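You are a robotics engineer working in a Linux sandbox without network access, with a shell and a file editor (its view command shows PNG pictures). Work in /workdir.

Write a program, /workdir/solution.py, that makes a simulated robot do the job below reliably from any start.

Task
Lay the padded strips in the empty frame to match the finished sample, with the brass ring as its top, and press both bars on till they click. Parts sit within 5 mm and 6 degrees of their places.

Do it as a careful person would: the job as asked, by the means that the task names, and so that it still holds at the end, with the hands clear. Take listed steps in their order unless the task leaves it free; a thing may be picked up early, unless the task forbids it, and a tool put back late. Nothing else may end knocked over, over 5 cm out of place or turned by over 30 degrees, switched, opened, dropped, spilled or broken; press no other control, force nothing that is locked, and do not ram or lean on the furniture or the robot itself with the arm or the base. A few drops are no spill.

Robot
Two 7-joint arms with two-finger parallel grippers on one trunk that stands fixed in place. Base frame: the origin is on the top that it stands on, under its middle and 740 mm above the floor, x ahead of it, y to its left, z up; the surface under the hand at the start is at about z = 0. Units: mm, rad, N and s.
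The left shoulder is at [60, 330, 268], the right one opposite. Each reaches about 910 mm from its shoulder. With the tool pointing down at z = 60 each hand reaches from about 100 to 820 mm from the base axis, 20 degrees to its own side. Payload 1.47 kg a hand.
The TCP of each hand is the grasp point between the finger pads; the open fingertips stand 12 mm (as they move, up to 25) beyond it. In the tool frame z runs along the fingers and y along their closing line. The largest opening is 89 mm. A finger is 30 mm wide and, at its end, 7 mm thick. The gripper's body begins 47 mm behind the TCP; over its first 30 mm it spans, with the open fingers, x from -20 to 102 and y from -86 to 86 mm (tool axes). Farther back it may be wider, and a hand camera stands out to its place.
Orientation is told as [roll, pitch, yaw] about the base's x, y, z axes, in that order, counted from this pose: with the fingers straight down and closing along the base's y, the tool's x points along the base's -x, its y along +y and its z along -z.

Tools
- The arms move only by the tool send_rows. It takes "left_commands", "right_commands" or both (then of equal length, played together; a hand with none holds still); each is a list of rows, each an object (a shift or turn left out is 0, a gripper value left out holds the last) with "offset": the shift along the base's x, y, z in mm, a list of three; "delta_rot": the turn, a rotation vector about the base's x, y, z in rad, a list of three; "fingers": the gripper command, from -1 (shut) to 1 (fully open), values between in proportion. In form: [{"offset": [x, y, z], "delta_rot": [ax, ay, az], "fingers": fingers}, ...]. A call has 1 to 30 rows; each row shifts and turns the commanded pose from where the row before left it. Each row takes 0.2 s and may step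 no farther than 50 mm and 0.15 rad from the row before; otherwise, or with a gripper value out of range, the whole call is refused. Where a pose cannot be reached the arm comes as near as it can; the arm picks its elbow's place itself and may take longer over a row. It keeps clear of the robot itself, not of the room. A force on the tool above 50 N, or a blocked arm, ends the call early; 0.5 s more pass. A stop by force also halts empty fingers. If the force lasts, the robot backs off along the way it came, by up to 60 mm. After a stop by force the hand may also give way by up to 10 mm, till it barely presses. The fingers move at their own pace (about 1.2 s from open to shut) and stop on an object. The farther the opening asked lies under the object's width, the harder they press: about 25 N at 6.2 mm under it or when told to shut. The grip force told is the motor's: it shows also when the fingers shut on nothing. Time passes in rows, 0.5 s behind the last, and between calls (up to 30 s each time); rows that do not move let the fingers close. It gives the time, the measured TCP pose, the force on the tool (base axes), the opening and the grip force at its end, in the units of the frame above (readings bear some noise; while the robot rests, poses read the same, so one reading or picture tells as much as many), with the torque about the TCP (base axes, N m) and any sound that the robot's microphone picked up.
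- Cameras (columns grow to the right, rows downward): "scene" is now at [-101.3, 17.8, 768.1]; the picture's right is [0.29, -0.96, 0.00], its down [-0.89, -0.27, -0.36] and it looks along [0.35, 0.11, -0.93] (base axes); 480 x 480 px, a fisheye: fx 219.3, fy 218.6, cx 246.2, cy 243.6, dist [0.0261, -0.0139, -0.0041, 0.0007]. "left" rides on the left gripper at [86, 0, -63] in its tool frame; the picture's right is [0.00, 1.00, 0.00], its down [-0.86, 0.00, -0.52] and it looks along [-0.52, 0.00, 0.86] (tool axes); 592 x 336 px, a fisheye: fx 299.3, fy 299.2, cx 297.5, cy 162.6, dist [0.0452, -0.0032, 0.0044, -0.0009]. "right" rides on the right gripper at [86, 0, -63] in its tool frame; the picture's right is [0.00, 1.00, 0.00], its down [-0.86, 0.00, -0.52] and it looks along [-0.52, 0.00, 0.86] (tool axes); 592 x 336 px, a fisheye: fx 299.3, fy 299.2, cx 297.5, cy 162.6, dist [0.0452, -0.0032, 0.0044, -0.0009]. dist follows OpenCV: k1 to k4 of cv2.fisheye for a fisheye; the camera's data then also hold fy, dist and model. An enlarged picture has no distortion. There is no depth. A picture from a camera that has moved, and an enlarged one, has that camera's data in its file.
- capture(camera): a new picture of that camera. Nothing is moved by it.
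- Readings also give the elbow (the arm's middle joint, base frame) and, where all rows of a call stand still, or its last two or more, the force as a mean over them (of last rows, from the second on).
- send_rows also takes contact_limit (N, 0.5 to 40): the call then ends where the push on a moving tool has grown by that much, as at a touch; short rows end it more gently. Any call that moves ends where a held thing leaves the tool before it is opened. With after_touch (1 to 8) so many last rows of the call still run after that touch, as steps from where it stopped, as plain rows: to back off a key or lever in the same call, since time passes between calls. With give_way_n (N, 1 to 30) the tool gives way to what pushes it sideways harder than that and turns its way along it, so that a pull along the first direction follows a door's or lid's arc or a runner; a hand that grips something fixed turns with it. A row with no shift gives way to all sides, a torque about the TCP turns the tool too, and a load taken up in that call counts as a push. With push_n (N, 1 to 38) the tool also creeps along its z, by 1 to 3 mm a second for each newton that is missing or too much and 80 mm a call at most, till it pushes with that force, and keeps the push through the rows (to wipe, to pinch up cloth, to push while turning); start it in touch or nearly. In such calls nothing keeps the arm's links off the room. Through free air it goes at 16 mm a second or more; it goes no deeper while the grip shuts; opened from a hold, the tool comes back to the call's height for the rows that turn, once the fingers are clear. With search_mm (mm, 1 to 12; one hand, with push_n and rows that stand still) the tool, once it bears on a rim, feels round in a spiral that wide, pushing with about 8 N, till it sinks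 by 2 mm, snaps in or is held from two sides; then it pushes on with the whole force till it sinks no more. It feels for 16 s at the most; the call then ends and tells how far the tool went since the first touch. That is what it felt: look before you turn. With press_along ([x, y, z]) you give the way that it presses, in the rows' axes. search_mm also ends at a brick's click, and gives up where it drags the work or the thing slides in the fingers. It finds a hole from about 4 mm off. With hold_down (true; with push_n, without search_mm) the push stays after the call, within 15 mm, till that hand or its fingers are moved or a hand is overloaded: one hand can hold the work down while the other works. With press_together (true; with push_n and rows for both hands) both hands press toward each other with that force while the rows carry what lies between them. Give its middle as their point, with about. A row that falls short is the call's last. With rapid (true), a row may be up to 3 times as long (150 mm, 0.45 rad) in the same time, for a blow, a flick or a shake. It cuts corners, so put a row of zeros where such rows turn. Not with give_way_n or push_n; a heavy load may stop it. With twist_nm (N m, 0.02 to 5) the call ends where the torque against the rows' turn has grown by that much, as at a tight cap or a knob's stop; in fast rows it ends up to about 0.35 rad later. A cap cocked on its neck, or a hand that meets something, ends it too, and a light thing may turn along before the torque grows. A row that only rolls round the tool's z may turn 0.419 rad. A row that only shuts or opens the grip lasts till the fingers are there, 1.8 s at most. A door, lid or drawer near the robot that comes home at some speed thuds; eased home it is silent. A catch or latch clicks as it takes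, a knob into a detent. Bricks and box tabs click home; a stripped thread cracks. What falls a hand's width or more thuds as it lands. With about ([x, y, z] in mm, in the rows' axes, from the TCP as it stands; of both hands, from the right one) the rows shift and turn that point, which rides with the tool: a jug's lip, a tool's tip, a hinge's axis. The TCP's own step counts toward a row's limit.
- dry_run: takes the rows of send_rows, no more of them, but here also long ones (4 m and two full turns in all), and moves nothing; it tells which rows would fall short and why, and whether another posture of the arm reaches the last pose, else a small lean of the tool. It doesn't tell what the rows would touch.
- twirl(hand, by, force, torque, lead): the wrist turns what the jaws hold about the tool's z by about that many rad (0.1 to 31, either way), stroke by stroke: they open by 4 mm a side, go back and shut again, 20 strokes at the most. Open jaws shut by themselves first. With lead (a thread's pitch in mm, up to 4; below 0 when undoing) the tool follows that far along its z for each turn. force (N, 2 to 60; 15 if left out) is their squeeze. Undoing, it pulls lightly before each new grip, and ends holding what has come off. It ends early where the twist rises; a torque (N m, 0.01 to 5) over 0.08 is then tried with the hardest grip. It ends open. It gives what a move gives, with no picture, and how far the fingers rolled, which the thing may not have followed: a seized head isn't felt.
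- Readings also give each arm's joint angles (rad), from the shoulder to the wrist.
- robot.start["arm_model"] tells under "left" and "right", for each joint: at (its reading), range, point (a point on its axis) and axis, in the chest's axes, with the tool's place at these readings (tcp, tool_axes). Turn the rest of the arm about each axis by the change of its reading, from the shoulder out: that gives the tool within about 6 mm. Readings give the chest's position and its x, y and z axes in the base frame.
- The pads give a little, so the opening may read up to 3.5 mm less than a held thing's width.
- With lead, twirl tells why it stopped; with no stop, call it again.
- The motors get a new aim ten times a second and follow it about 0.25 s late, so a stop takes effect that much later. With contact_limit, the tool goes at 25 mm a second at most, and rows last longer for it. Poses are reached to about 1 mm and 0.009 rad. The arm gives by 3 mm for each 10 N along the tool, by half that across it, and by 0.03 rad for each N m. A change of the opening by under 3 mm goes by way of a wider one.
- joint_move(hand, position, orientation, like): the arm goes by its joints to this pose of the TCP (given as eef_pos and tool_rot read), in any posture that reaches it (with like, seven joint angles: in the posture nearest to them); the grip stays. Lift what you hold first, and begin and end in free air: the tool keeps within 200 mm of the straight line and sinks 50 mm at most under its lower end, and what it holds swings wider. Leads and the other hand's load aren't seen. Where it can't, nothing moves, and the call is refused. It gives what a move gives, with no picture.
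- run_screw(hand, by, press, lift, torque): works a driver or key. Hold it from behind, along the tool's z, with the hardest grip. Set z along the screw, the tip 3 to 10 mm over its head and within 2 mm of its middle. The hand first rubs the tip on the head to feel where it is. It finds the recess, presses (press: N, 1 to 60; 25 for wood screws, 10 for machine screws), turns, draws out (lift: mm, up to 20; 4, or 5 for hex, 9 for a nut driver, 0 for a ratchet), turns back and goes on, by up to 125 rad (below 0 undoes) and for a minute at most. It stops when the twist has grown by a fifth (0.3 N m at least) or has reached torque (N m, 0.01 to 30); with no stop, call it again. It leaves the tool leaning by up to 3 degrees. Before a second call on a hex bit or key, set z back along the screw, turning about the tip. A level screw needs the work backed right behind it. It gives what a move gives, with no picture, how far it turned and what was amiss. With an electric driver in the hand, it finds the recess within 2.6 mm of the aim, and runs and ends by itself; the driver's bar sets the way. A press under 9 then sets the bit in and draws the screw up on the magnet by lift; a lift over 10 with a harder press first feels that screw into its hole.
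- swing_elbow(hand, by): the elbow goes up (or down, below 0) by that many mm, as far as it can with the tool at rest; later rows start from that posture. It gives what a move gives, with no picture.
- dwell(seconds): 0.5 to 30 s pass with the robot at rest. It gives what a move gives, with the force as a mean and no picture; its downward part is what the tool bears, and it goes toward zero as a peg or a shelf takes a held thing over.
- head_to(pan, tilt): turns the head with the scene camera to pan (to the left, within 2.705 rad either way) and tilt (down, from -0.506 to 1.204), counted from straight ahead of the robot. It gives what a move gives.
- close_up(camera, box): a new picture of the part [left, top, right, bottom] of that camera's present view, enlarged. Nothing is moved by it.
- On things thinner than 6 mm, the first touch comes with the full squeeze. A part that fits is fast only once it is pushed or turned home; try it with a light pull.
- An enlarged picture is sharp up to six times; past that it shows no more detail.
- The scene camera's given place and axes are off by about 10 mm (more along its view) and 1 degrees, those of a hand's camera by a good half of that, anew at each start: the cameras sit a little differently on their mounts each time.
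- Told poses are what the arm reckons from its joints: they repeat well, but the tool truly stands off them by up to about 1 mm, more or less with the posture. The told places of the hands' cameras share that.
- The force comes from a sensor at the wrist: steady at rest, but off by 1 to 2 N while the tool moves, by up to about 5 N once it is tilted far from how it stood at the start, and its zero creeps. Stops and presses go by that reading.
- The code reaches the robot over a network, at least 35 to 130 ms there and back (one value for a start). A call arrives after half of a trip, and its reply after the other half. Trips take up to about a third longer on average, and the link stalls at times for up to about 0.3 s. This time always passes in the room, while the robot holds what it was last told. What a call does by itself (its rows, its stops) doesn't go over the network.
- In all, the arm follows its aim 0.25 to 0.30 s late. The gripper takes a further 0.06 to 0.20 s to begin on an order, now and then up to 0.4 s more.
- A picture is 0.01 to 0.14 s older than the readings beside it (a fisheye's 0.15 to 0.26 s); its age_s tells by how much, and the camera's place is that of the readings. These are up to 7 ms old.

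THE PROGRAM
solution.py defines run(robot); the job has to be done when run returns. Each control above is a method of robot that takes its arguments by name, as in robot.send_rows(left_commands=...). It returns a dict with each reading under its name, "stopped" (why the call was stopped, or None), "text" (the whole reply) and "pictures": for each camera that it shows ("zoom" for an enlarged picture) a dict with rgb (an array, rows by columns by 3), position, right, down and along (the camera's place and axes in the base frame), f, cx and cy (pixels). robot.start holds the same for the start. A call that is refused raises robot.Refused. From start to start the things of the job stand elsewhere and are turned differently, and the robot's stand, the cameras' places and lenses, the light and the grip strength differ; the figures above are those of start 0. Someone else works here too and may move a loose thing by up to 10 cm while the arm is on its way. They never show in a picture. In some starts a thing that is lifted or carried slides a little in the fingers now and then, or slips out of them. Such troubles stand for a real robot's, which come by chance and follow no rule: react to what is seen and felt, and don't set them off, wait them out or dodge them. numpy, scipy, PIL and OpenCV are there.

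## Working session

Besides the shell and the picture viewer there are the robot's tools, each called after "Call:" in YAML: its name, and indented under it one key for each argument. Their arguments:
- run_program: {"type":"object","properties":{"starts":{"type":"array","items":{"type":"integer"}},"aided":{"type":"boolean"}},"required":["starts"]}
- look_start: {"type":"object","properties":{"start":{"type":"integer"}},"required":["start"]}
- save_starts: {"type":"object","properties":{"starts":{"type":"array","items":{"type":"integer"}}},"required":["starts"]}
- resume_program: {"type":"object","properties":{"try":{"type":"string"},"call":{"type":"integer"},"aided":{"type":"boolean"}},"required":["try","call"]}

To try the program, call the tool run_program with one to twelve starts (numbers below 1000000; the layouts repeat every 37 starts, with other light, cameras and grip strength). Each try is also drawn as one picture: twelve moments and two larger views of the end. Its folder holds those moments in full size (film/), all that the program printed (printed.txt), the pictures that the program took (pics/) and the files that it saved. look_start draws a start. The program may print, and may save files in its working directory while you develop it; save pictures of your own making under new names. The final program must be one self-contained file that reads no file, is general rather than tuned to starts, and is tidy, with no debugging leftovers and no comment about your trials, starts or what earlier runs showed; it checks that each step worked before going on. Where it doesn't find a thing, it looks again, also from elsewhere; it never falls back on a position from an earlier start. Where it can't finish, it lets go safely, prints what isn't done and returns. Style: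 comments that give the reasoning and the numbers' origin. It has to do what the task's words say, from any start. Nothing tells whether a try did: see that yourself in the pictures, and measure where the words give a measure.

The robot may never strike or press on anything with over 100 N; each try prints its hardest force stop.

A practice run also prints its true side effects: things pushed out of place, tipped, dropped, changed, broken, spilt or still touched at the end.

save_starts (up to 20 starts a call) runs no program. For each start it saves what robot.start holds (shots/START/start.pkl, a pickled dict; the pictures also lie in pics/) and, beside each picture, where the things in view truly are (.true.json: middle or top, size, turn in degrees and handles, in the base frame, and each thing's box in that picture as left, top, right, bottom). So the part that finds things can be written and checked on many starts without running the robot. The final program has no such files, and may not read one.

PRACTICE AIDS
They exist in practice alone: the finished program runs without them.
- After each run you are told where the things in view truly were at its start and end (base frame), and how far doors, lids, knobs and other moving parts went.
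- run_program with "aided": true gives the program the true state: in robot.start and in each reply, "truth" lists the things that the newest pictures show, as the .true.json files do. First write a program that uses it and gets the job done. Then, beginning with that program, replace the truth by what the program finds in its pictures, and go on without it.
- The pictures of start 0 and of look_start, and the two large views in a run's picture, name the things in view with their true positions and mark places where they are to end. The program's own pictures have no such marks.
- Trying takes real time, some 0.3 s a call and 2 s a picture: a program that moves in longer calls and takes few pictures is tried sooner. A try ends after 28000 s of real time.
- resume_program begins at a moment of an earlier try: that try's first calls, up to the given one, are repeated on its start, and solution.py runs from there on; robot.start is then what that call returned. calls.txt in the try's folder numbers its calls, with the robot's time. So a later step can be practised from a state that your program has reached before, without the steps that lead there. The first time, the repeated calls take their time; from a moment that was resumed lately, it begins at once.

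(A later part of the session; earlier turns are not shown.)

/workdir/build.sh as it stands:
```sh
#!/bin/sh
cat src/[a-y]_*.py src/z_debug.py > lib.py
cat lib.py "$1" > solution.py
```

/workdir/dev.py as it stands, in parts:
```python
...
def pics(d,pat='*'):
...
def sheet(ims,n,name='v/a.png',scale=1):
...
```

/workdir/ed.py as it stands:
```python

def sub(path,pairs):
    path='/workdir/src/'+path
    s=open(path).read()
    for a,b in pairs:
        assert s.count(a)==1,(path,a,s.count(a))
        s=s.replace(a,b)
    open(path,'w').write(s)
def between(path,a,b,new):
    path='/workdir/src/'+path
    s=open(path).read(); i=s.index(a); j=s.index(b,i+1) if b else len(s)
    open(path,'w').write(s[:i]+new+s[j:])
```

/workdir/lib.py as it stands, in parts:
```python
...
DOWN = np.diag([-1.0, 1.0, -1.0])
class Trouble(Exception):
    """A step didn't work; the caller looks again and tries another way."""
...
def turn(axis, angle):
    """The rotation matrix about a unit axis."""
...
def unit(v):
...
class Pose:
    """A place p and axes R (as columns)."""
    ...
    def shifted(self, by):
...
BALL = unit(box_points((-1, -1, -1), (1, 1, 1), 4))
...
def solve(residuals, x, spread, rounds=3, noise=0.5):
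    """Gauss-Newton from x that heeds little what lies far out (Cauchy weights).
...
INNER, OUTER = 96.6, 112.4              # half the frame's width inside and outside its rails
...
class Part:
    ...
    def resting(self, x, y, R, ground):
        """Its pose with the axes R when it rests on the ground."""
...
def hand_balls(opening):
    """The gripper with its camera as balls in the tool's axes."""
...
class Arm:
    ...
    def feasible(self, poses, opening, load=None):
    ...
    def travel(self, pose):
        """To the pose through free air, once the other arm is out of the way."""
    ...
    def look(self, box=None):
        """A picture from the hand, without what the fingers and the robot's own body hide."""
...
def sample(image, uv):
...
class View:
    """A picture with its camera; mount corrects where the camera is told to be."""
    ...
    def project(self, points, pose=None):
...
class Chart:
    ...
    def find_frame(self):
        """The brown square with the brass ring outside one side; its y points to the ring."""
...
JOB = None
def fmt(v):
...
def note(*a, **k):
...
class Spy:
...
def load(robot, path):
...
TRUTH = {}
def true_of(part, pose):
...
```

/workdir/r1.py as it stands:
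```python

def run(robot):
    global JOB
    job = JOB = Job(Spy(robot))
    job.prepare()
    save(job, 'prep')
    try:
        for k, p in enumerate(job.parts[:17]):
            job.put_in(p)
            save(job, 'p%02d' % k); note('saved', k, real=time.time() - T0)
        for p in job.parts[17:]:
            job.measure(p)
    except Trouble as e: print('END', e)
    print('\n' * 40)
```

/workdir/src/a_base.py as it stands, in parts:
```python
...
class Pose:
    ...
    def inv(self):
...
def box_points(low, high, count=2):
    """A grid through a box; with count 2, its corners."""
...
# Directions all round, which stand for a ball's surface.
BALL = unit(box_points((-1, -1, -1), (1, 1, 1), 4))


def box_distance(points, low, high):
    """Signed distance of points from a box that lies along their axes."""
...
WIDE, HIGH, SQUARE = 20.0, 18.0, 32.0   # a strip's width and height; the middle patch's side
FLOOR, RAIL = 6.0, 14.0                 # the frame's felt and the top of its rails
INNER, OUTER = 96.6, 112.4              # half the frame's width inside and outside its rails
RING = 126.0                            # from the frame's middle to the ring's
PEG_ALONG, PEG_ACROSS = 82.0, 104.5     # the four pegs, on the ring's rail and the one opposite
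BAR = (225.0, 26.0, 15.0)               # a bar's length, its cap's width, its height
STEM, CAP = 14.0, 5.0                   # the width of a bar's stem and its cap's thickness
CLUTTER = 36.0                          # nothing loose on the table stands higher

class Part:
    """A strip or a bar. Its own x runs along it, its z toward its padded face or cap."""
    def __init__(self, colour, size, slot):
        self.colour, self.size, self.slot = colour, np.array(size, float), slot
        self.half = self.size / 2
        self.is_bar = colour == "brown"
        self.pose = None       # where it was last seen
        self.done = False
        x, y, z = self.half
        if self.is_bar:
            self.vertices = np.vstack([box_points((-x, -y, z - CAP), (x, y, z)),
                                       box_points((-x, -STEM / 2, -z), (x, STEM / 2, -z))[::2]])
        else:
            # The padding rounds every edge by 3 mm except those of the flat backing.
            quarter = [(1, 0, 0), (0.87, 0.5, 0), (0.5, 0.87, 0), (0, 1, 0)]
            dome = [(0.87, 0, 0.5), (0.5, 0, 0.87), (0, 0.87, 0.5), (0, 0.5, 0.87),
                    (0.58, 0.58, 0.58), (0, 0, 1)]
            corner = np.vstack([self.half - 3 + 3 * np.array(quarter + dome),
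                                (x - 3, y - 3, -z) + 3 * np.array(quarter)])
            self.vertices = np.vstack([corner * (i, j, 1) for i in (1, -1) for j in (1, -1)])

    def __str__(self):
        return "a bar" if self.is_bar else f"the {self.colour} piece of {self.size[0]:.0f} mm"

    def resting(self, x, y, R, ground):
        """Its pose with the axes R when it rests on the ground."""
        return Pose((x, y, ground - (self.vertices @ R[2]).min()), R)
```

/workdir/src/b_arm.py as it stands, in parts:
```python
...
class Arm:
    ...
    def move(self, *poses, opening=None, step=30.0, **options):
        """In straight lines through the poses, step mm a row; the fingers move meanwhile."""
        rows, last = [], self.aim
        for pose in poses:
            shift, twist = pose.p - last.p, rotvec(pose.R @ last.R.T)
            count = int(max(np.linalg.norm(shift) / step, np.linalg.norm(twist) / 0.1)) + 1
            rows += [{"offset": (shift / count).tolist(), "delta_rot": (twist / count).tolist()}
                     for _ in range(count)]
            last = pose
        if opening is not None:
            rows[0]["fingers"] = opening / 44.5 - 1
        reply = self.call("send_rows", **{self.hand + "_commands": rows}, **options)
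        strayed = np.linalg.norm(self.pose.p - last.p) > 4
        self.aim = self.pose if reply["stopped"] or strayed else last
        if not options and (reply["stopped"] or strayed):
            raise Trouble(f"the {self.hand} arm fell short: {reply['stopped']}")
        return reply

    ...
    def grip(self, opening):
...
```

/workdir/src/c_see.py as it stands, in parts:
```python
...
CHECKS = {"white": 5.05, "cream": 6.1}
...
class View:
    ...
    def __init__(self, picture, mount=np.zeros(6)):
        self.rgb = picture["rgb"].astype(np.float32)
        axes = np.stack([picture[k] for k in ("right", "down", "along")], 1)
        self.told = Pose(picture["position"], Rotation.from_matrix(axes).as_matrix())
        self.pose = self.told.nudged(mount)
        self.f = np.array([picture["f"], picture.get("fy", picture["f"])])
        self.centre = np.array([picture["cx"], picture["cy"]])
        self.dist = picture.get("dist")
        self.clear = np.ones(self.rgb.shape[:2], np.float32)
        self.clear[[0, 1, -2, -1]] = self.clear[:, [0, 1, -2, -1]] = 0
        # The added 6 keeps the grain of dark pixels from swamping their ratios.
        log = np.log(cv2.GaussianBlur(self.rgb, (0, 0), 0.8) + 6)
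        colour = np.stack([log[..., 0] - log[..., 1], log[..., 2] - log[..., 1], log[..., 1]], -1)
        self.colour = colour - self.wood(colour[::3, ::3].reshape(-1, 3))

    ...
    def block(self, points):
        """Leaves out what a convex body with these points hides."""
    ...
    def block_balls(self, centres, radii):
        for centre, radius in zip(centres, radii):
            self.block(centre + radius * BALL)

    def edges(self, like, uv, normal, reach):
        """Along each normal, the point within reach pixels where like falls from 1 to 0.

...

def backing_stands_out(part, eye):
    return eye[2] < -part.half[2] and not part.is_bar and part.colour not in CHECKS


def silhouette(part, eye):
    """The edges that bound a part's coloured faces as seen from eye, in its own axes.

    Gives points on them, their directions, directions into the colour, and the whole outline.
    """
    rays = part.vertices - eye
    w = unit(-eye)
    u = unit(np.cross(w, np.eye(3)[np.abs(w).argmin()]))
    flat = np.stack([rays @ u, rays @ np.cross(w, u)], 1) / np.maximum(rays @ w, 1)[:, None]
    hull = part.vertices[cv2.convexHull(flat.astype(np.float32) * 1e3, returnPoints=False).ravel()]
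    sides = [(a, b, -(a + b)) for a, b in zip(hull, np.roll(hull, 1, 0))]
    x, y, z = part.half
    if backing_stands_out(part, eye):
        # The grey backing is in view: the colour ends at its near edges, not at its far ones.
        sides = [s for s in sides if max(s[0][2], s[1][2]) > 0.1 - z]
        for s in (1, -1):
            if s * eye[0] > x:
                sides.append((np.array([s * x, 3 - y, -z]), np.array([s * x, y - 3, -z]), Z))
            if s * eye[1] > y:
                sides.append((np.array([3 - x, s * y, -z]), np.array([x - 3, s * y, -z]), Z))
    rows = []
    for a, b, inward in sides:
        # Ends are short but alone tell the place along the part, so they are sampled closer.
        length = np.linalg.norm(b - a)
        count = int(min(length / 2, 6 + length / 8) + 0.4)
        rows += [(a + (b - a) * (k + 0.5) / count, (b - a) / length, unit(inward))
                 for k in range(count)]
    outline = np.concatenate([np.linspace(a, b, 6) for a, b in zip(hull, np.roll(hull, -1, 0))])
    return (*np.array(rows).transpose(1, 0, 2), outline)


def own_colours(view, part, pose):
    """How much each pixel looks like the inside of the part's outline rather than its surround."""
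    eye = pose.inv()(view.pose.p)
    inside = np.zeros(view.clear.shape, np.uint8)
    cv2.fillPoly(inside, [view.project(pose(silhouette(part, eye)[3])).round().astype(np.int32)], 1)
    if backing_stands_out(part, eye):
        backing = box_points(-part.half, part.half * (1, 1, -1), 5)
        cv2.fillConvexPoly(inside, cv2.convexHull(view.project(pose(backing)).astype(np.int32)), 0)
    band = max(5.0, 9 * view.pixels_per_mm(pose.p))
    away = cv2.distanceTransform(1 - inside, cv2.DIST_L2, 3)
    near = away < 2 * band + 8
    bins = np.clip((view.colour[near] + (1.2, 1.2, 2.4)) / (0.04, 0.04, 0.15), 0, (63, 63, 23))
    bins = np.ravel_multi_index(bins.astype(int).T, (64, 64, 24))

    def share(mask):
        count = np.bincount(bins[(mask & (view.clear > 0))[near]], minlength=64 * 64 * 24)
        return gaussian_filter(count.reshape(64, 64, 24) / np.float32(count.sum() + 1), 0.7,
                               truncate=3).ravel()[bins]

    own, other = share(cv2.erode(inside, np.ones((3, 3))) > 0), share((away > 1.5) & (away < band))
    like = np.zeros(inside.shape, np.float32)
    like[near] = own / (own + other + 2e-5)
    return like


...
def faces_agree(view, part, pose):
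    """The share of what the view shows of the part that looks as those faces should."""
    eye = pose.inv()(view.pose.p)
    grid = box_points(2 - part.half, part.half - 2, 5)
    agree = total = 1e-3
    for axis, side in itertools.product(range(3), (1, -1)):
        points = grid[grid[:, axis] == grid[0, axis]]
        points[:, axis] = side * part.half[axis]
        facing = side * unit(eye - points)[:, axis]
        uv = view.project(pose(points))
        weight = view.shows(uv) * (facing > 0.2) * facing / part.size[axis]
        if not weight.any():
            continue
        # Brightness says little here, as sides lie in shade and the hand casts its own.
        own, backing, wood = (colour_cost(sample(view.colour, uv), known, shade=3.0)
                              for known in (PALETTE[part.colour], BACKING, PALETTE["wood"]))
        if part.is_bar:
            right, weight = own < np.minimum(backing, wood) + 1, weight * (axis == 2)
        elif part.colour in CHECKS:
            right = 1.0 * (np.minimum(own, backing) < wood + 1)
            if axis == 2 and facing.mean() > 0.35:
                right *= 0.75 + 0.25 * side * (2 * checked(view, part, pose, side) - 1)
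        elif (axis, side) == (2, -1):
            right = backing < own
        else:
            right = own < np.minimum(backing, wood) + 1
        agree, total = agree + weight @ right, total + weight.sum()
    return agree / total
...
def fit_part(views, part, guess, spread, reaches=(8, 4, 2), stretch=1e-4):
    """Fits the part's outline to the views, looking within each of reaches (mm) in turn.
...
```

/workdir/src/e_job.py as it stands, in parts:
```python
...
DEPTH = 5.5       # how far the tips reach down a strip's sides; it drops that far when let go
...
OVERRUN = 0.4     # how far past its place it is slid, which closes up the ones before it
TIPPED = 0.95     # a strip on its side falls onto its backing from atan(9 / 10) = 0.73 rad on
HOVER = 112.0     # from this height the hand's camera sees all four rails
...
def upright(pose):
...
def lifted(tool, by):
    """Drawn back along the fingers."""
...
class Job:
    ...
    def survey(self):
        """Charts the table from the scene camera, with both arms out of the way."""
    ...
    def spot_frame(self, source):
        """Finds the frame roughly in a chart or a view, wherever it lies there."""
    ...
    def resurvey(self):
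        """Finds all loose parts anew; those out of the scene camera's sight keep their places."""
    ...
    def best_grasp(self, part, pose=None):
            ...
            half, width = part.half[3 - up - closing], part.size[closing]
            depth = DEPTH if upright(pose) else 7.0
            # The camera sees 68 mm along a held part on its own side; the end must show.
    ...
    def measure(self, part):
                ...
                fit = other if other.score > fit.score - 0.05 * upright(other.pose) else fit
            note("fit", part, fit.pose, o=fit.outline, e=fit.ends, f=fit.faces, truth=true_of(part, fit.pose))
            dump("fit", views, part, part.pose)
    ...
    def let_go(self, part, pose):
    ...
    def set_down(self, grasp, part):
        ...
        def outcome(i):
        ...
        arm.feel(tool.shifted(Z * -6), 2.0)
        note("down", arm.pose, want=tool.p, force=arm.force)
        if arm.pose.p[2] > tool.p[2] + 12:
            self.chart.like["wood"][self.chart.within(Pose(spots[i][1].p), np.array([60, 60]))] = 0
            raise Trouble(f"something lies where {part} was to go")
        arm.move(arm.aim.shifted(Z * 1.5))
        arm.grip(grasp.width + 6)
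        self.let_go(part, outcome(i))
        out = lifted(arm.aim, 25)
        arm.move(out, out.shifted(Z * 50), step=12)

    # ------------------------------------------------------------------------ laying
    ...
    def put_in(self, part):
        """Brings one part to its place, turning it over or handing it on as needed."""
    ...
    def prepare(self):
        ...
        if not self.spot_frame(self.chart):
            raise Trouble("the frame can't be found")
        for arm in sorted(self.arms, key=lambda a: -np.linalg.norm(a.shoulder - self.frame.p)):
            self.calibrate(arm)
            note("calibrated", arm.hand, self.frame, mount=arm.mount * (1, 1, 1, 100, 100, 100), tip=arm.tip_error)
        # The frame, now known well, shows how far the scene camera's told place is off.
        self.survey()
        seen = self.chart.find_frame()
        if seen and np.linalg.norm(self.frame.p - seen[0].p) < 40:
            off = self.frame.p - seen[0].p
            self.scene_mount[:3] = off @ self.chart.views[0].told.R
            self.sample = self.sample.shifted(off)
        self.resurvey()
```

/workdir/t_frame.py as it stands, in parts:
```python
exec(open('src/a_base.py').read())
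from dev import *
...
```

View /workdir/v/a.png

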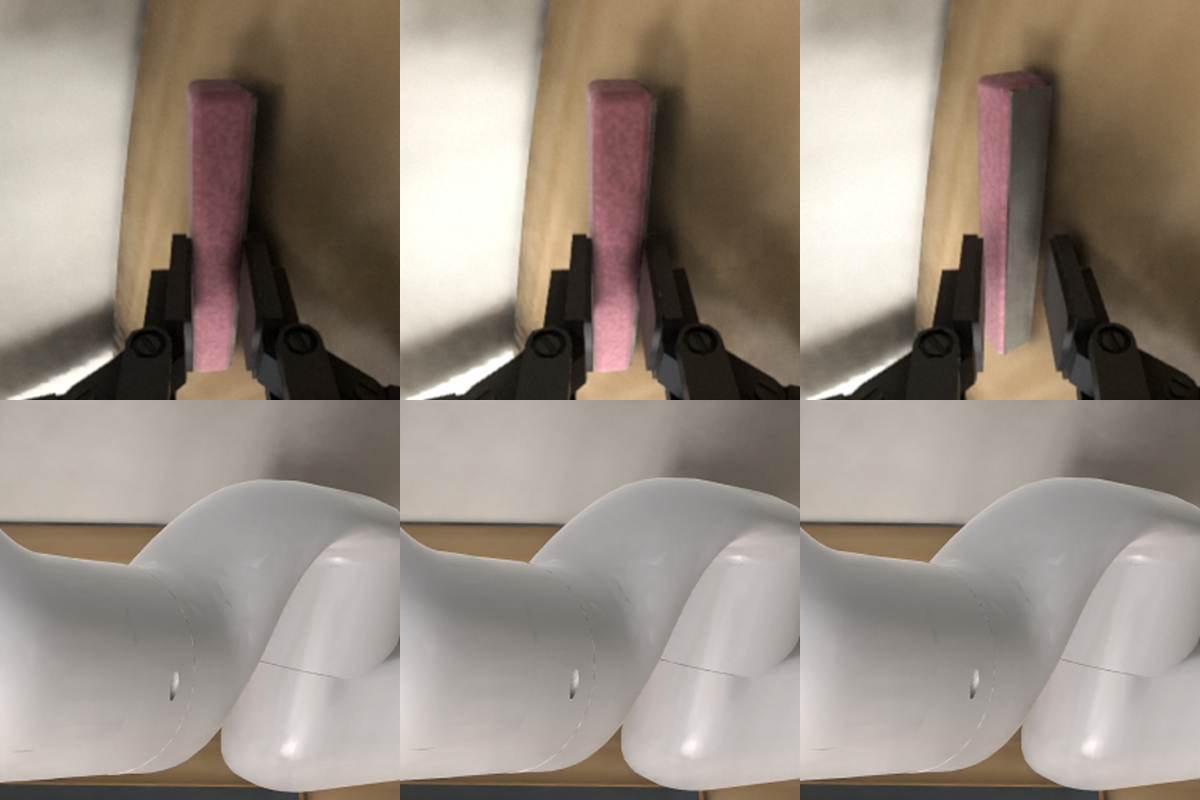

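```bash
cd /workdir && cat > r2.py <<'E'

def run(robot):
    global JOB
    job = JOB = load(Spy(robot), '/workdir/runs/013_start4/p01.pkl')
    for p in job.parts[17:]: note(p, p.pose)
    def shot(target, bearings, size=60, tilts=(0.45, 0.3, 0.15, 0.0), dist=150):
        CAM = Pose((86, 0, -63), np.array([[0, 1, 0], [-0.857, 0, -0.515], [-0.515, 0, 0.857]]).T)
        for b in bearings:
            best = None
            for t in tilts:
                R = turn(Z, b) @ turn(Y, -t) @ DOWN
                cam = R @ CAM.R
                for arm in job.arms:
                    for d in (dist, dist + 30):
                        pose = Pose(target - d * (cam @ unit(np.array([0, -0.2, 1.]))) - R @ CAM.p, R)
                        q, g = arm.feasible([pose], arm.opening)
                        hb = hand_balls(arm.opening); low = (pose(hb[:, :3])[:, 2] - hb[:, 3]).min()
                        if g[0] > 5 and low > 32 and best is None: best = (arm, pose, t)
            if not best: note('none', b); continue
            arm, pose, t = best
            try: arm.travel(pose)
            except Trouble as e: note(e); continue
            v = arm.look(); u, w = v.project(target[None])[0]
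            arm.look([int(u - size), max(0, int(w - size)), int(u + size), int(w + size)])
            note('shot', target, b, arm.hand, t, TRUTH['n'])
    c = np.array([540, -42, 10.]); a = np.radians(102); ax = np.array([np.cos(a), np.sin(a), 0])
    shot(c + 66 * ax, [a + np.pi], 50)
    shot(c - 66 * ax, [a], 50)
    for p in job.parts[17:]:
        for s in (1, -1):
            shot(p.pose.p + s * 112 * p.pose.R[:, 0], [p.pose.yaw + np.pi * (s > 0)], 70)
        shot(p.pose.p + 82 * p.pose.R[:, 0], [p.pose.yaw + np.pi / 2, p.pose.yaw - np.pi / 2], 90)
    peg = job.frame((82, 104.5, 14))
    shot(peg, [job.frame.yaw + np.pi, job.frame.yaw + np.pi / 2], 60)
    print('\n' * 30)
E
./build.sh r2.py
```

```text
(no output)
```

Call:
resume_program:
  try: "013_start4"
  call: 148

```text
start 4: the program ran to its end; ended at 270 s after 58 calls; force stops 0; side effects: none; picture: runs/015_start4/film.png
truly, at the start (base frame, mm): patchwork frame middle [359.0, 237.0, 11.0], turned -92.0 degrees; long padded strip middle [245.0, 552.0, 17.0], turned -90.0 degrees; short padded strip middle [186.0, 610.0, 9.0], turned 127.0 degrees; short padded strip middle [193.0, 433.0, 9.0], turned -91.0 degrees; short padded strip middle [419.0, 574.0, 17.0], turned 66.0 degrees; long padded strip middle [341.0, 562.0, 17.0], turned -90.0 degrees; short padded strip middle [152.0, 247.0, 9.0], turned -172.0 degrees; short padded strip middle [655.0, 471.0, 9.0], turned 175.0 degrees; long padded strip middle [117.0, 575.0, 9.0], turned 64.0 degrees; short padded strip middle [540.0, 564.0, 15.0], turned 19.0 degrees; padded square middle [290.0, 555.0, 17.0], turned -65.0 degrees; short padded strip middle [152.0, -163.0, 9.0], turned 99.0 degrees; long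 padded strip middle [239.0, -268.0, 9.0], turned -42.0 degrees; long padded strip middle [326.0, 53.0, 17.0], turned -4.0 degrees; short padded strip middle [141.0, 92.0, 9.0], turned 6.0 degrees; long padded strip middle [540.0, -42.0, 10.0], turned 102.0 degrees
truly, at the end (base frame, mm): patchwork frame middle [356.0, 236.0, 11.0], turned -92.0 degrees; long padded strip middle [245.0, 552.0, 17.0], turned -90.0 degrees; short padded strip middle [193.0, 433.0, 9.0], turned -91.0 degrees; short padded strip middle [419.0, 574.0, 17.0], turned 66.0 degrees; long padded strip middle [254.0, 231.0, 15.0], turned 87.0 degrees; short padded strip middle [152.0, 247.0, 9.0], turned -172.0 degrees; short padded strip middle [655.0, 471.0, 9.0], turned 175.0 degrees; short padded strip middle [343.0, 150.0, 15.0], turned -2.0 degrees; padded square middle [290.0, 555.0, 17.0], turned -65.0 degrees; short padded strip middle [152.0, -163.0, 9.0], turned 99.0 degrees; long padded strip middle [239.0, -268.0, 9.0], turned -42.0 degrees; long padded strip middle [326.0, 53.0, 17.0], turned -4.0 degrees; short padded strip middle [141.0, 92.0, 9.0], turned 6.0 degrees; long padded strip middle [540.0, -42.0, 10.0], turned 102.0 degrees; long padded strip middle [348.0, -243.0, 13.0], turned -44.0 degrees; long padded strip middle [382.0, 6.0, 17.0], turned -173.0 degrees
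 197 #148 a bar <593.9 432.1 13.0|0.000 0.000 0.029>
 197 #148 a bar <468.4 -62.5 13.0|0.000 0.000 1.556>
 202 #153 shot [526.3 22.6 10] 4.92 left 0.45 4
 213 #161 shot [553.7 -106.6 10] 1.78 right 0.45 6
 213 #161 none 3.17
 227 #169 shot [481.9 428.9 13] 0.03 left 0.45 8
 227 #169 none 1.60
 227 #169 none -1.54
 233 #175 shot [470.1 49.5 13] 4.70 left 0.45 10
 245 #183 shot [466.7 -174.5 13] 1.56 right 0.45 12
 256 #191 shot [469.6 19.5 13] 3.13 left 0.45 14
 261 #196 shot [469.6 19.5 13] -0.02 left 0.45 16
 266 #201 shot [442.7 151.2 14] 1.54 left 0.45 18
 270 #206 shot [442.7 151.2 14] -0.03 left 0.45 20
```

```bash
cd /workdir && python -c "
from dev import *
P=pics('runs/015_start4')
Zm=[p for p in P if 'zoom' in p['file']]
print([(p['file'],p['rgb'].shape) for p in Zm])
ims=[cv2.resize(p['rgb'],(400,400),interpolation=cv2.INTER_AREA) for p in Zm]
sheet(ims,3)
"
```

```text
[('182_zoom.png', (592, 592, 3)), ('191_zoom.png', (592, 592, 3)), ('200_zoom.png', (592, 592, 3)), ('207_zoom.png', (592, 592, 3)), ('216_zoom.png', (592, 592, 3)), ('225_zoom.png', (592, 592, 3)), ('230_zoom.png', (592, 592, 3)), ('235_zoom.png', (592, 592, 3)), ('241_zoom.png', (592, 592, 3))]
```

View /workdir/v/a.png

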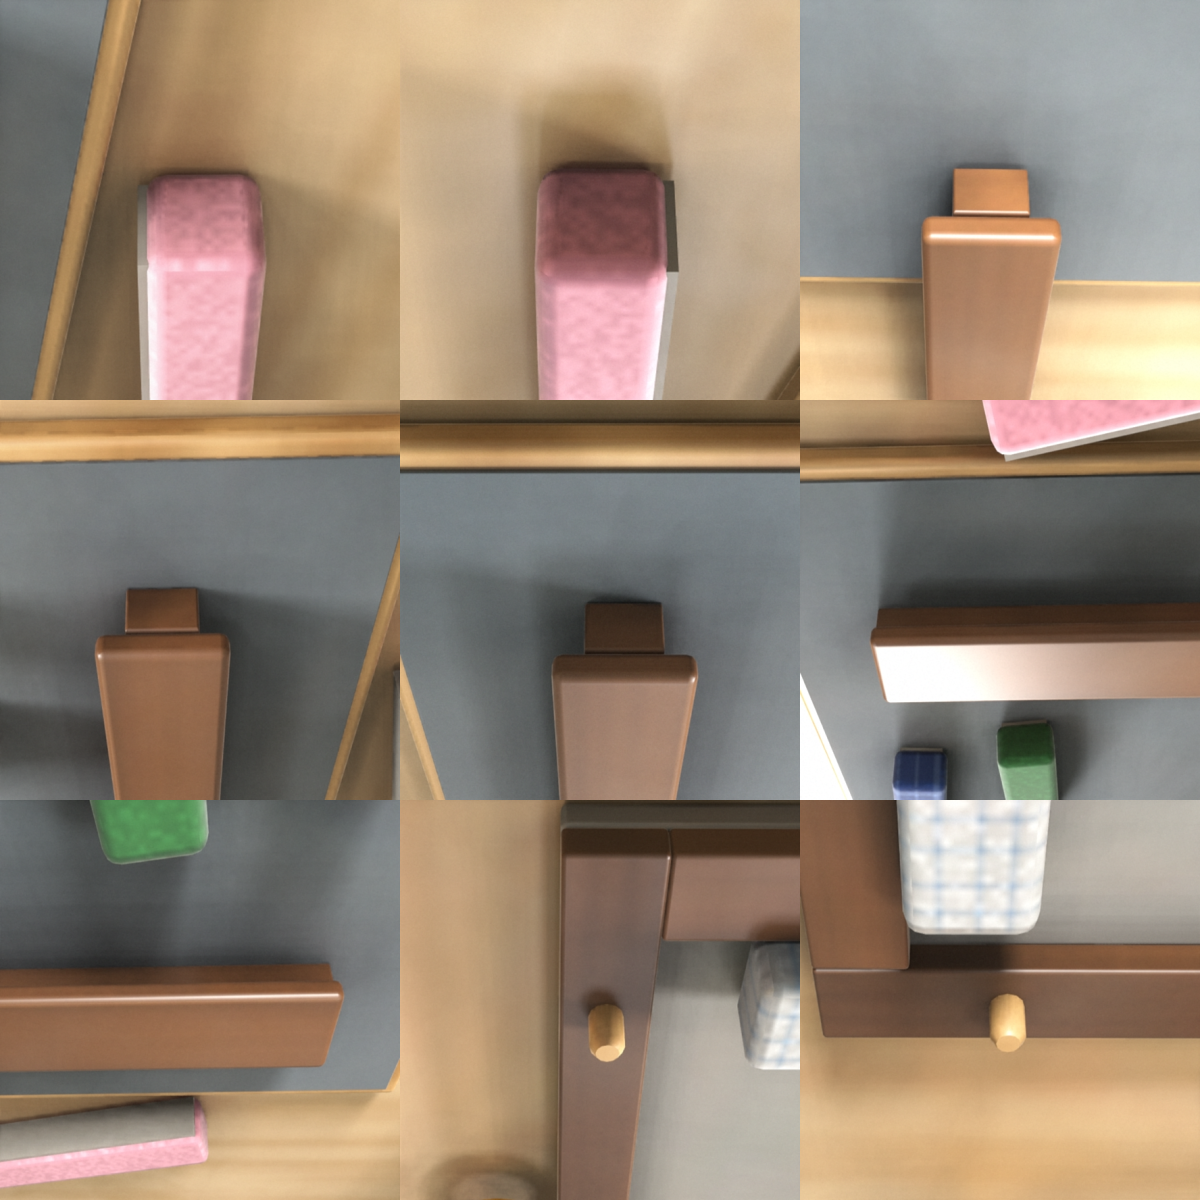

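```bash
cd /workdir && cat > t2.py <<'E'
from off import *
st=pickle.load(open('runs/013_start4/prep.pkl','rb'))
P=[p for p in pics('runs/015_start4') if 'zoom' in p['file']]
hand=[0,1,0,0,1,0,0,0,0]
V=[View(p,st['arms'][h][0]) for p,h in zip(P,hand)]
def ray(i,u,v):
    w=V[i]; return w.pose.p,unit(w.pose.R@np.array([*( (np.array([u,v])-w.centre)/w.f),1]))
def onz(i,u,v,z):
    o,d=ray(i,u,v); return o+d*(z-o[2])/d[2]
def ortho(i,origin,a,b,ra,rb,k=14):
    s,t=np.meshgrid(np.arange(*ra,1/k),np.arange(*rb,1/k)[::-1])
    pts=origin+s[...,None]*a+t[...,None]*b
    im=sample(V[i].rgb,V[i].project(pts)).astype(np.uint8).copy()
    for x in range(int(ra[0]),int(ra[1])):
        if x%2==0: cv2.line(im,(int((x-ra[0])*k),0),(int((x-ra[0])*k),12 if x%10==0 else 5),(255,0,0),1)
    for x in range(int(rb[0]),int(rb[1])):
        if x%2==0: cv2.line(im,(0,int((rb[1]-x)*k)),(12 if x%10==0 else 5,int((rb[1]-x)*k)),(255,0,0),1)
    return im
if __name__=='__main__':
    f=1.48
    for i,pts in ((2,[(954-800,168),(1029-800,168)]),(3,[(127,189),(198,188)]),(4,[(186,203),(262,202)])):
        a,b=[onz(i,u*f,v*f,8) for u,v in pts]; print(i,a.round(1),b.round(1),np.linalg.norm(a-b).round(2),V[i].pose.p.round())
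    ims=[]
    for i,pts in ((3,[(127,189),(198,188)]),(4,[(186,203),(262,202)])):
        a,b=[onz(i,u*f,v*f,8) for u,v in pts]
        ims.append(ortho(i,(a+b)/2,unit(b-a),Z,(-18,18),(-4,22)))
    a=np.radians(102); ax=np.array([np.cos(a),np.sin(a),0]); c=np.array([540,-42,0.])
    ims.append(ortho(0,c+66*ax,np.cross(Z,ax),Z,(-18,18),(-4,22)))
    ims.append(ortho(1,c-66*ax,np.cross(Z,ax),Z,(-18,18),(-4,22)))
    sheet(ims,2)
E
python t2.py
```

```text
2 [475.  419.5   8. ] [474.4 434.4   8. ] 14.91 [366. 418. 129.]
3 [455.7  51.    8. ] [470.2  51.3   8. ] 14.53 [465. 166. 129.]
4 [ 469.2 -171.8    8. ] [ 454.8 -172.     8. ] 14.35 [ 468. -283.  115.]
```

View /workdir/v/a.png

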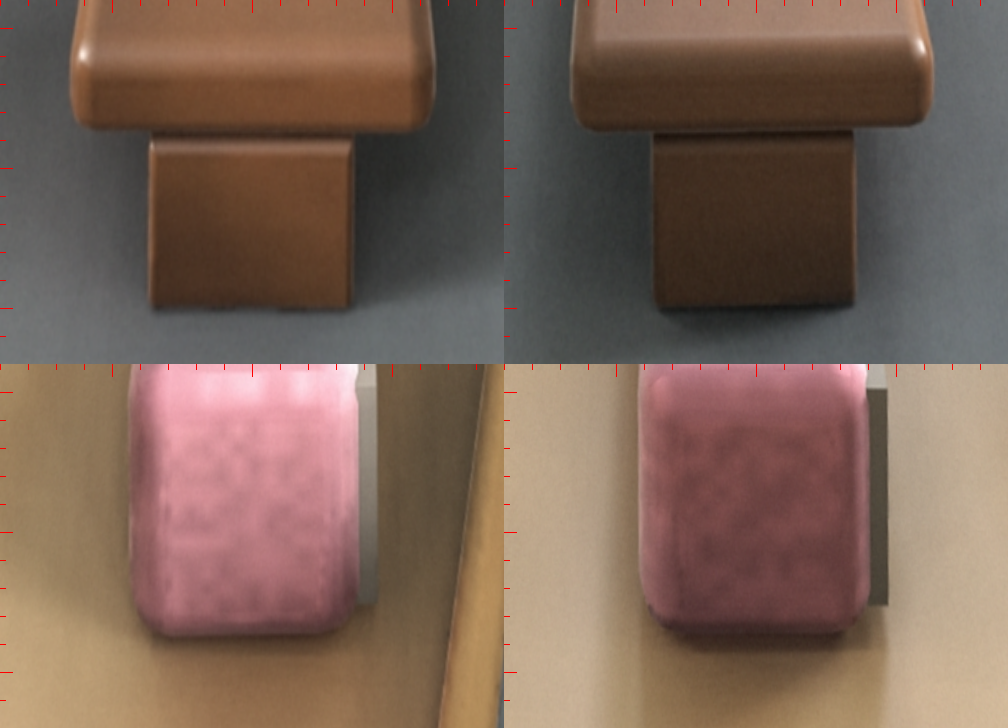

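```bash
cd /workdir && cat > t3.py <<'E'
from t2 import *
f=1.48
def tri(obs):
    A=np.zeros((3,3));b=np.zeros(3)
    for i,u,v in obs:
        o,d=ray(i,u*f,v*f); M=np.eye(3)-np.outer(d,d); A+=M;b+=M@o
    p=np.linalg.solve(A,b); return p.round(2),[np.linalg.norm(V[i].project(p[None])[0]/f-(u,v)).round(1) for i,u,v in obs]
print('peg top',tri([(7,207,253),(8,209,243)]))
print('inner corner',tri([(7,263,139),(8,108,145)]))
print('outer corner',tri([(7,164,55),(8,14,170)]))
ims=[]
# side views of the bar's end, on the planes of the cap's near side
ims.append(ortho(5,np.array([463+13,51.15,8.]),Y,Z,(-30,6),(-4,22)))
ims.append(ortho(6,np.array([463-13,51.15,8.]),Y,Z,(-30,6),(-4,22)))
for i in (3,5,6): ims.append(ortho(i,np.array([463,51.15,26.]),Y,X,(-30,6),(-16,16)))
ims.append(ortho(4,np.array([462,-171.9,26.]),Y,X,(-6,30),(-16,16)))
sheet(ims,2,scale=0.8)
E
python t3.py
```

```text
peg top (array([441.42, 152.44,  22.51]), [np.float64(1.0), np.float64(1.0)])
inner corner (array([431.54, 136.67,  10.98]), [np.float64(7.5), np.float64(7.2)])
outer corner (array([444.99, 120.92,   5.93]), [np.float64(32.5), np.float64(27.2)])
```

View /workdir/v/a.png

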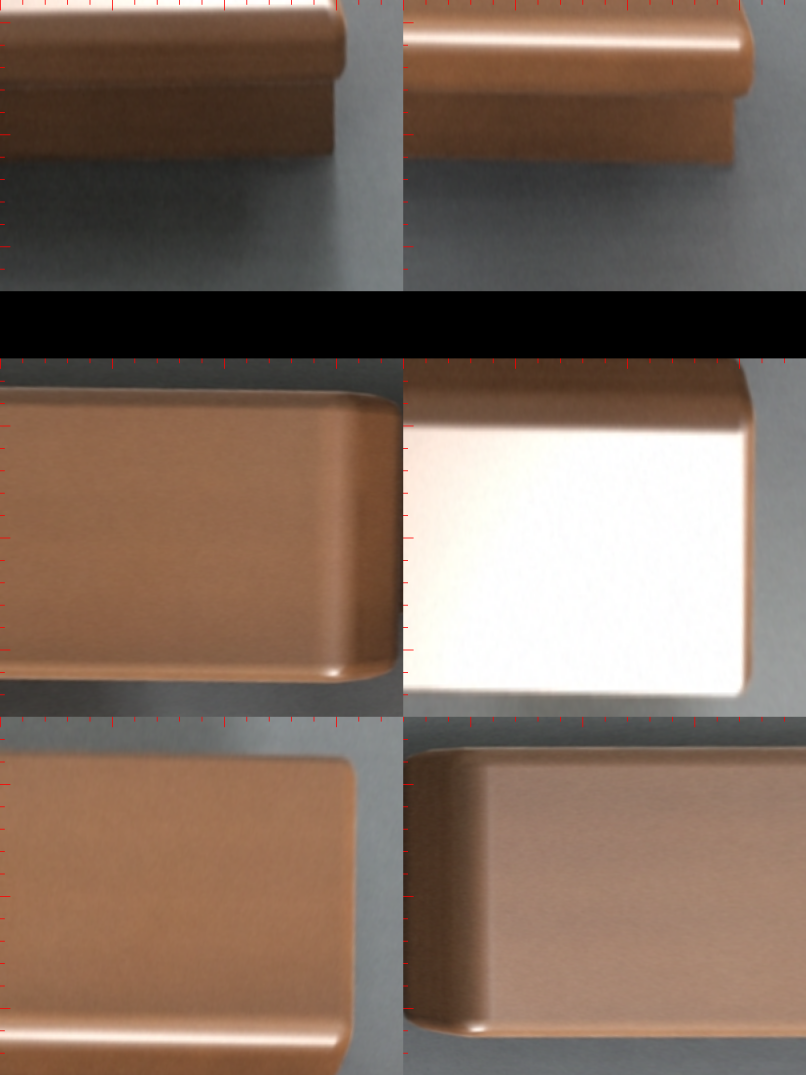

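```bash
cd /workdir && cat > t3.py <<'E'
from t2 import *
st1=pickle.load(open('runs/013_start4/p01.pkl','rb'))
F=Pose(*st1['frame'][1:]); print(fmt(F))
ims=[]
for i in (7,8):
    im=V[i].rgb.astype(np.uint8).copy()
    def L(a,b,c):
        uv=V[i].project(F(np.linspace(a,b,30)))
        for u in uv: cv2.circle(im,tuple(np.round(u).astype(int).tolist()),1,c,-1)
    for e in (INNER,OUTER):
        L((60,e,14),(e,e,14),(0,255,0)); L((e,60,14),(e,e,14),(0,255,0))
    L((OUTER,OUTER,0),(OUTER,OUTER,14),(255,0,0)); L((INNER,INNER,6),(INNER,INNER,14),(255,0,0)); L((82,104.5,14),(82,104.5,22),(0,0,255))
    ims.append(im)
sheet(ims,2)
E
python t3.py
```

```text
<340.7 236.3 0.0|0.000 0.000 -1.601>
```

View /workdir/v/a.png

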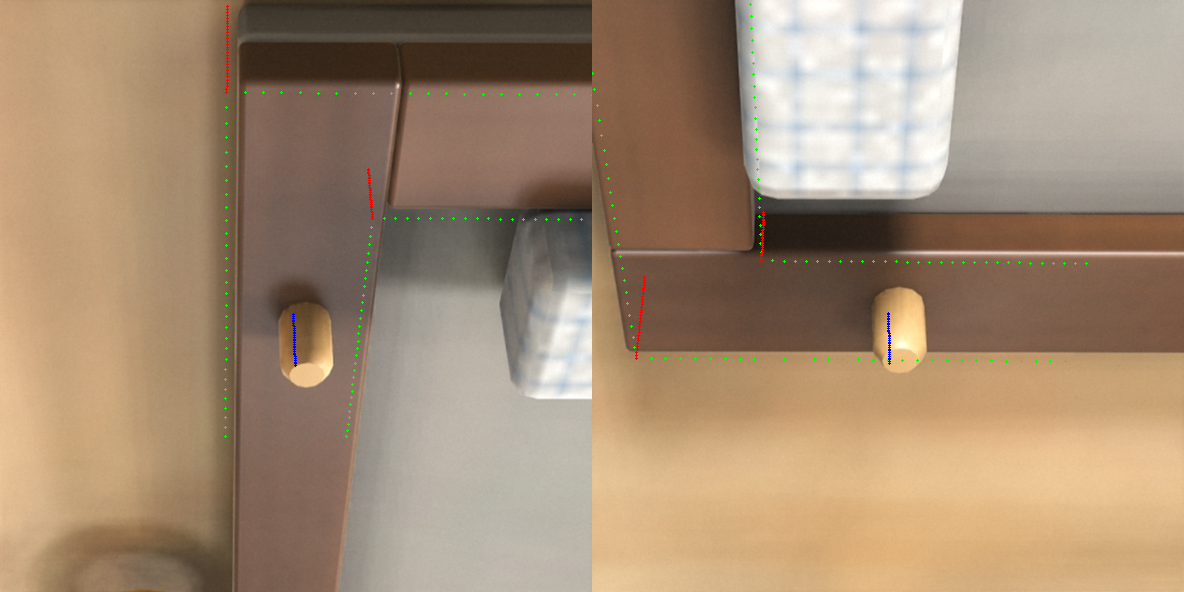

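```bash
cd /workdir && cp -r src src_v1 && cat > e1.py <<'E'
from ed import *
sub('a_base.py',[
("""FLOOR, RAIL = 6.0, 14.0                 # the frame's felt and the top of its rails
""","""PLATE, INSET = 1.5, 2.0                 # its backing's thickness, and how far that stands back
FLOOR, RAIL, TRAY = 6.0, 14.0, 8.0      # the frame's felt, the top of its rails, a tray's top
"""),
("""BAR = (225.0, 26.0, 15.0)               # a bar's length, its cap's width, its height
STEM, CAP = 14.0, 5.0                   # the width of a bar's stem and its cap's thickness
""","""PEG = 8.0                               # how far they stand up from the rails
BAR = (225.0, 26.0, 18.0)               # a bar's length, its cap's width, its height
STEM, CAP = 14.4, 6.0                   # the width of a bar's stem and its cap's thickness
"""),
])
between('a_base.py',"        x, y, z = self.half\n        if self.is_bar:","    def __str__","""        # Each is a rounded body on a plain foot: the cap on the stem, the pad on the backing.
        x, y, z = self.half
        if self.is_bar:
            self.waist, radius, foot = z - CAP, 1.5, (x - 1, STEM / 2)
        else:
            self.waist, radius, foot = PLATE - z, 3.0, (x - INSET, y - INSET)
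        self.foot = box_points((-foot[0], -foot[1], -z), (*foot, self.waist))
        core = box_points((radius - x, radius - y, self.waist + radius), self.half - radius)
        signs = box_points((-1, -1, -1), (1, 1, 1))
        self.body = (core[:, None] + radius * signs[:, None] * ROUNDING).reshape(-1, 3)

""")
sub('a_base.py',[
("""        return Pose((x, y, ground - (self.vertices @ R[2]).min()), R)
""","""        return Pose((x, y, ground + self.half @ np.abs(R[2])), R)
"""),
("""BALL = unit(box_points((-1, -1, -1), (1, 1, 1), 4))
""","""BALL = unit(box_points((-1, -1, -1), (1, 1, 1), 4))
# The same for the eighth of a ball that rounds a corner.
ROUNDING = unit(np.vstack([np.eye(3), [(1, 1, 1)], *itertools.permutations((0.87, 0.5, 0))]))
"""),
])
between('c_see.py',"def backing_stands_out","def own_colours",'''def backing_stands_out(part, eye):
    return eye[2] < part.waist and not part.is_bar and part.colour not in CHECKS


def silhouette(part, eye):
    """The edges that bound a part's coloured faces as seen from eye, in its own axes.

    Gives points on them, their directions, directions into the colour, and the whole outline.
    """
    vertices = np.vstack([part.body, part.foot]) if part.is_bar else part.body
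    rays = vertices - eye
    w = unit(-eye)
    u = unit(np.cross(w, np.eye(3)[np.abs(w).argmin()]))
    flat = np.stack([rays @ u, rays @ np.cross(w, u)], 1) / np.maximum(rays @ w, 1)[:, None]
    order = cv2.convexHull(flat.astype(np.float32) * 1e3, returnPoints=False).ravel()
    hull, in_body = vertices[order], order < len(part.body)
    # A line from a bar's cap to its stem only spans the step between them.
    sides = [(a, b, -(a + b)) for a, b, real in
             zip(hull, np.roll(hull, 1, 0), in_body == np.roll(in_body, 1)) if real]
    if backing_stands_out(part, eye):
        # The grey backing is in view: the colour ends at its near edges, not at the pad's far ones.
        sides = [s for s in sides if max(s[0][2], s[1][2]) > part.waist + 3.1]
        x, y, z = part.foot[-1]
        for s in (1, -1):
            if s * eye[0] > x or not sides:
                sides.append((np.array([s * x, -y, z]), np.array([s * x, y, z]), s * X + Z))
            if s * eye[1] > y:
                sides.append((np.array([-x, s * y, z]), np.array([x, s * y, z]), s * Y + Z))
    rows = []
    for a, b, inward in sides:
        # Ends are short but alone tell the place along the part, so they are sampled closer.
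        length = np.linalg.norm(b - a)
        count = int(min(length / 2, 6 + length / 8) + 0.4)
        rows += [(a + (b - a) * (k + 0.5) / count, (b - a) / length, unit(inward))
                 for k in range(count)]
    outline = np.concatenate([np.linspace(a, b, 6) for a, b in zip(hull, np.roll(hull, -1, 0))])
    return (*np.reshape(rows or [(X, Y, Z)], (-1, 3, 3)).transpose(1, 0, 2), outline)


''')
sub('c_see.py',[
("        backing = box_points(-part.half, part.half * (1, 1, -1), 5)\n","        backing = box_points(part.foot[0], part.foot[-1], 5)\n"),
("    grid = box_points(2 - part.half, part.half - 2, 5)\n","    grid = box_points(3 - part.half, part.half - 3, 5)\n"),
])
E
python e1.py && ./build.sh r1.py && cat > t4.py <<'E'
from off import *
import sys
def views_of(run,d):
    files=[f for f in sorted(glob.glob(run+'/pics/*.png'))]
    out=[]
    P=pics(run)
    for n,p,R,clear in d['views']:
        c=min([c for c in P if 'left' in c['file'] or 'right' in c['file']],key=lambda c:abs(P.index(c)-n)+np.linalg.norm(c['position']-p)/20)
        v=View(c); v.pose=Pose(p,R); v.clear=np.unpackbits(clear)[:v.clear.size].reshape(v.clear.shape).astype(np.float32); out.append(v)
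    return out
if __name__=='__main__':
  run='runs/013_start4'
  for f in sorted(glob.glob(run+'/d*.pkl')):
    d=pickle.load(open(f,'rb')); V=views_of(run,d); part=Part(d['colour'],d['size'],None); g=Pose(*d['guess'])
    lib.TRUTH['t']=d['truth']
    if d['kind']=='fit':
        fit=fit_part(V,part,g,(6,4,5,0.15,0.12,0.1),(5,3,1.5))
        print(f[-12:],fmt(fit.pose),'%.2f %.2f %.2f'%(fit.outline,fit.ends,fit.faces),true_of(part,fit.pose))
    else:
        fit=fit_part(V,part,g,(5,0.5,2.5,0.002,0.08,0.005),(5,2.5,1))
        print(f[-12:],fmt(Pose(*d['tool']).inv()@fit.pose),'%.2f %.2f %.2f'%(fit.outline,fit.ends,fit.faces))
E
python t4.py
```

```text
Traceback (most recent call last):
  File "/workdir/t4.py", line 14, in <module>
    d=pickle.load(open(f,'rb')); V=views_of(run,d); part=Part(d['colour'],d['size'],None); g=Pose(*d['guess'])
                                   ~~~~~~~~^^^^^^^
  File "/workdir/t4.py", line 8, in views_of
    c=min([c for c in P if 'left' in c['file'] or 'right' in c['file']],key=lambda c:abs(P.index(c)-n)+np.linalg.norm(c['position']-p)/20)
  File "/workdir/t4.py", line 8, in <lambda>
    c=min([c for c in P if 'left' in c['file'] or 'right' in c['file']],key=lambda c:abs(P.index(c)-n)+np.linalg.norm(c['position']-p)/20)
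                                                                                         ~~~~~~~^^^
ValueError: The truth value of an array with more than one element is ambiguous. Use a.any() or a.all()
```

```bash
cd /workdir && python - <<'E'
s=open('t4.py').read()
i=s.index('def views_of'); j=s.index("if __name__")
s=s[:i]+'''def views_of(run,d):
    files=sorted(glob.glob(run+'/pics/*.png')); out=[]
    k=3-sum(os.path.basename(f).startswith('000') for f in files)
    for n,p,R,clear in d['views']:
        c=pics(run,os.path.basename(files[n-k])[:-4])[0]
        assert np.linalg.norm(c['position']-p)<25
        v=View(c); v.pose=Pose(p,R); v.clear=np.unpackbits(clear)[:v.clear.size].reshape(v.clear.shape).astype(np.float32); out.append(v)
    return out
'''+s[j:]
open('t4.py','w').write(s)
E
python t4.py
```

```text
d068_fit.pkl <340.0 559.7 17.7|0.035 0.006 1.583> 0.75 0.63 1.00 [341.0, 562.0, 17.0],-90.0,0
d090_fit.pkl <620.4 -34.5 10.5|-0.146 -0.007 1.959> 0.89 0.82 1.00 [621.0, -33.0, 9.0],112.0,0
098_hand.pkl <-17.5 0.1 30.4|-0.001 0.025 3.140> 0.70 0.90 1.00
108_hand.pkl <-17.5 0.2 30.9|-0.004 0.032 3.139> 0.71 0.91 1.00
d129_fit.pkl <537.1 563.2 15.8|0.044 0.070 0.349> 0.80 0.48 0.99 [540.0, 564.0, 15.0],19.0,5
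139_hand.pkl <-10.0 0.5 29.9|-0.001 0.007 3.130> 0.83 0.69 1.00
d154_fit.pkl <538.9 -40.9 10.4|1.597 -0.005 1.798> 0.84 0.79 1.00 [540.0, -42.0, 10.0],102.0,90
d157_fit.pkl <539.2 -41.4 10.9|1.552 0.003 1.799> 0.79 0.70 0.97 [540.0, -42.0, 10.0],102.0,90
d179_fit.pkl <658.6 -150.2 10.2|1.613 0.003 1.944> 0.87 0.93 0.99 [659.0, -148.0, 10.0],112.0,90
d182_fit.pkl <658.4 -150.3 10.4|1.611 0.001 1.943> 0.82 0.85 0.99 [659.0, -148.0, 10.0],112.0,90
d200_fit.pkl <660.2 -240.4 9.9|1.656 0.002 1.181> 0.67 0.70 0.96 [660.0, -241.0, 10.0],67.0,90
d203_fit.pkl <660.2 -240.4 9.9|1.639 0.001 1.179> 0.74 0.73 0.96 [660.0, -241.0, 10.0],67.0,90
```

```bash
cd /workdir && cat > e2.py <<'E'
from ed import *
sub('c_see.py',[
("""        for centre, radius in zip(centres, radii):
            self.block(centre + radius * BALL)
""","""        for centre, radius in zip(centres, radii):
            # The balls right at the camera stand for its own mount, which it doesn't see.
            if np.linalg.norm(centre - self.pose.p) > radius + 60:
                self.block(centre + radius * BALL)
"""),
])
open('/workdir/src/c_see.py','a').write('''

def levelled(views, part, fit):
    """The fit held to lying flat on the table or a tray, where it nearly says so already.

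    An outline tells little about how a strip is rolled, and the pads don't quite square it.
    """
    pose = fit.pose
    up = np.abs(pose.R[2]).argmax()
    normal = pose.R[:, up] * np.sign(pose.R[2, up])
    ground = min((0, TRAY), key=lambda z: abs(z + part.half[up] - pose.p[2]))
    # With one end on a tray it would rise by the tray's height or more over its length.
    rise = 0 if up == 0 else abs(pose.R[2, 0]) * part.size[0]
    if normal[2] < np.cos(0.22) or rise > 0.55 * TRAY or abs(ground + part.half[up] - pose.p[2]) > 3:
        return fit
    tilt = np.cross(normal, Z)
    guess = part.resting(*pose.p[:2], turn(unit(tilt), np.arcsin(np.linalg.norm(tilt))) @ pose.R, ground)
    upward = np.arange(3) == up
    flat = fit_part(views, part, guess, (*np.where(upward, 0.2, 3), *np.where(upward, 0.05, 0.002)),
                    (2.5, 1.5))
    return flat if flat.score > fit.score - 0.15 else fit
''')
sub('e_job.py',[
("""            note("fit", part, fit.pose""","""            fit = levelled(views, part, fit)
            note("fit", part, fit.pose"""),
("depth = DEPTH if upright(pose) else 7.0","depth = DEPTH if upright(pose) else 6.0"),
("TIPPED = 0.95 ","TIPPED = 1.0  "),
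("""        arm.move(arm.aim.shifted(Z * 1.5))
        arm.grip(grasp.width + 6)
        self.let_go(part, outcome(i))
        out = lifted(arm.aim, 25)
        arm.move(out, out.shifted(Z * 50), step=12)
""","""        # It is let go while it bears on the table: falling even 1 mm would swing a tipped one
        # back over its edge. Then it leans on the lower finger, which is drawn out level.
        arm.grip(grasp.width + 5)
        self.let_go(part, outcome(i))
        peek(arm, part)
        out = lifted(arm.aim, 12)
        if way:
            out.p[2] = arm.aim.p[2] + 2
        arm.move(out, step=3)
        peek(arm, part)
        arm.move(lifted(out, 15), lifted(out, 15).shifted(Z * 50))
"""),
("""        note("down", arm.pose, want=tool.p, force=arm.force)
""","""        note("down", arm.pose, want=tool.p, force=arm.force)
        peek(arm, part)
"""),
("""        # The frame, now known well, shows how far the scene camera's told place is off.
        self.survey()
        seen = self.chart.find_frame()
        if seen and np.linalg.norm(self.frame.p - seen[0].p) < 40:
""","""        # The frame, now known well, shows how far the scene camera's told place is off,
        # provided that it still stands where that camera first saw it.
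        self.survey()
        seen = self.chart.find_frame()
        if seen and np.linalg.norm(first.p - seen[0].p) < 6 and np.linalg.norm(self.frame.p - first.p) < 40:
"""),
("""            raise Trouble("the frame can't be found")
        for arm in sorted""","""            raise Trouble("the frame can't be found")
        first = self.frame
        for arm in sorted"""),
("""            self.sample = self.sample.shifted(off)
        self.resurvey()
""","""            self.sample = self.sample.shifted(off)
        else:
            self.spot_frame(self.chart)
        self.resurvey()
"""),
])
sub('b_arm.py',[
("""            raise Trouble(f"the {self.hand} arm fell short: {reply['stopped']}")""",
"""            note("short", self.pose, last, reply["text"][-300:])
            raise Trouble(f"the {self.hand} arm fell short: {reply['stopped']}")"""),
])
open('/workdir/src/z_debug.py','a').write('''
def peek(arm, part):
    if 'truth' in arm.robot.start:
        arm.robot.capture(camera=arm.hand)
        note('peek', arm.pose, arm.opening, arm.force, true_of(part, arm.pose))
''')
E
python e2.py && cat > r2.py <<'E'

def run(robot):
    global JOB
    job = JOB = load(Spy(robot), '/workdir/runs/013_start4/p01.pkl')
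    try:
        job.put_in(job.parts[2])
    except Trouble as e: print('END', e)
    print('\n' * 3)
E
./build.sh r2.py
```

```text
(no output)
```

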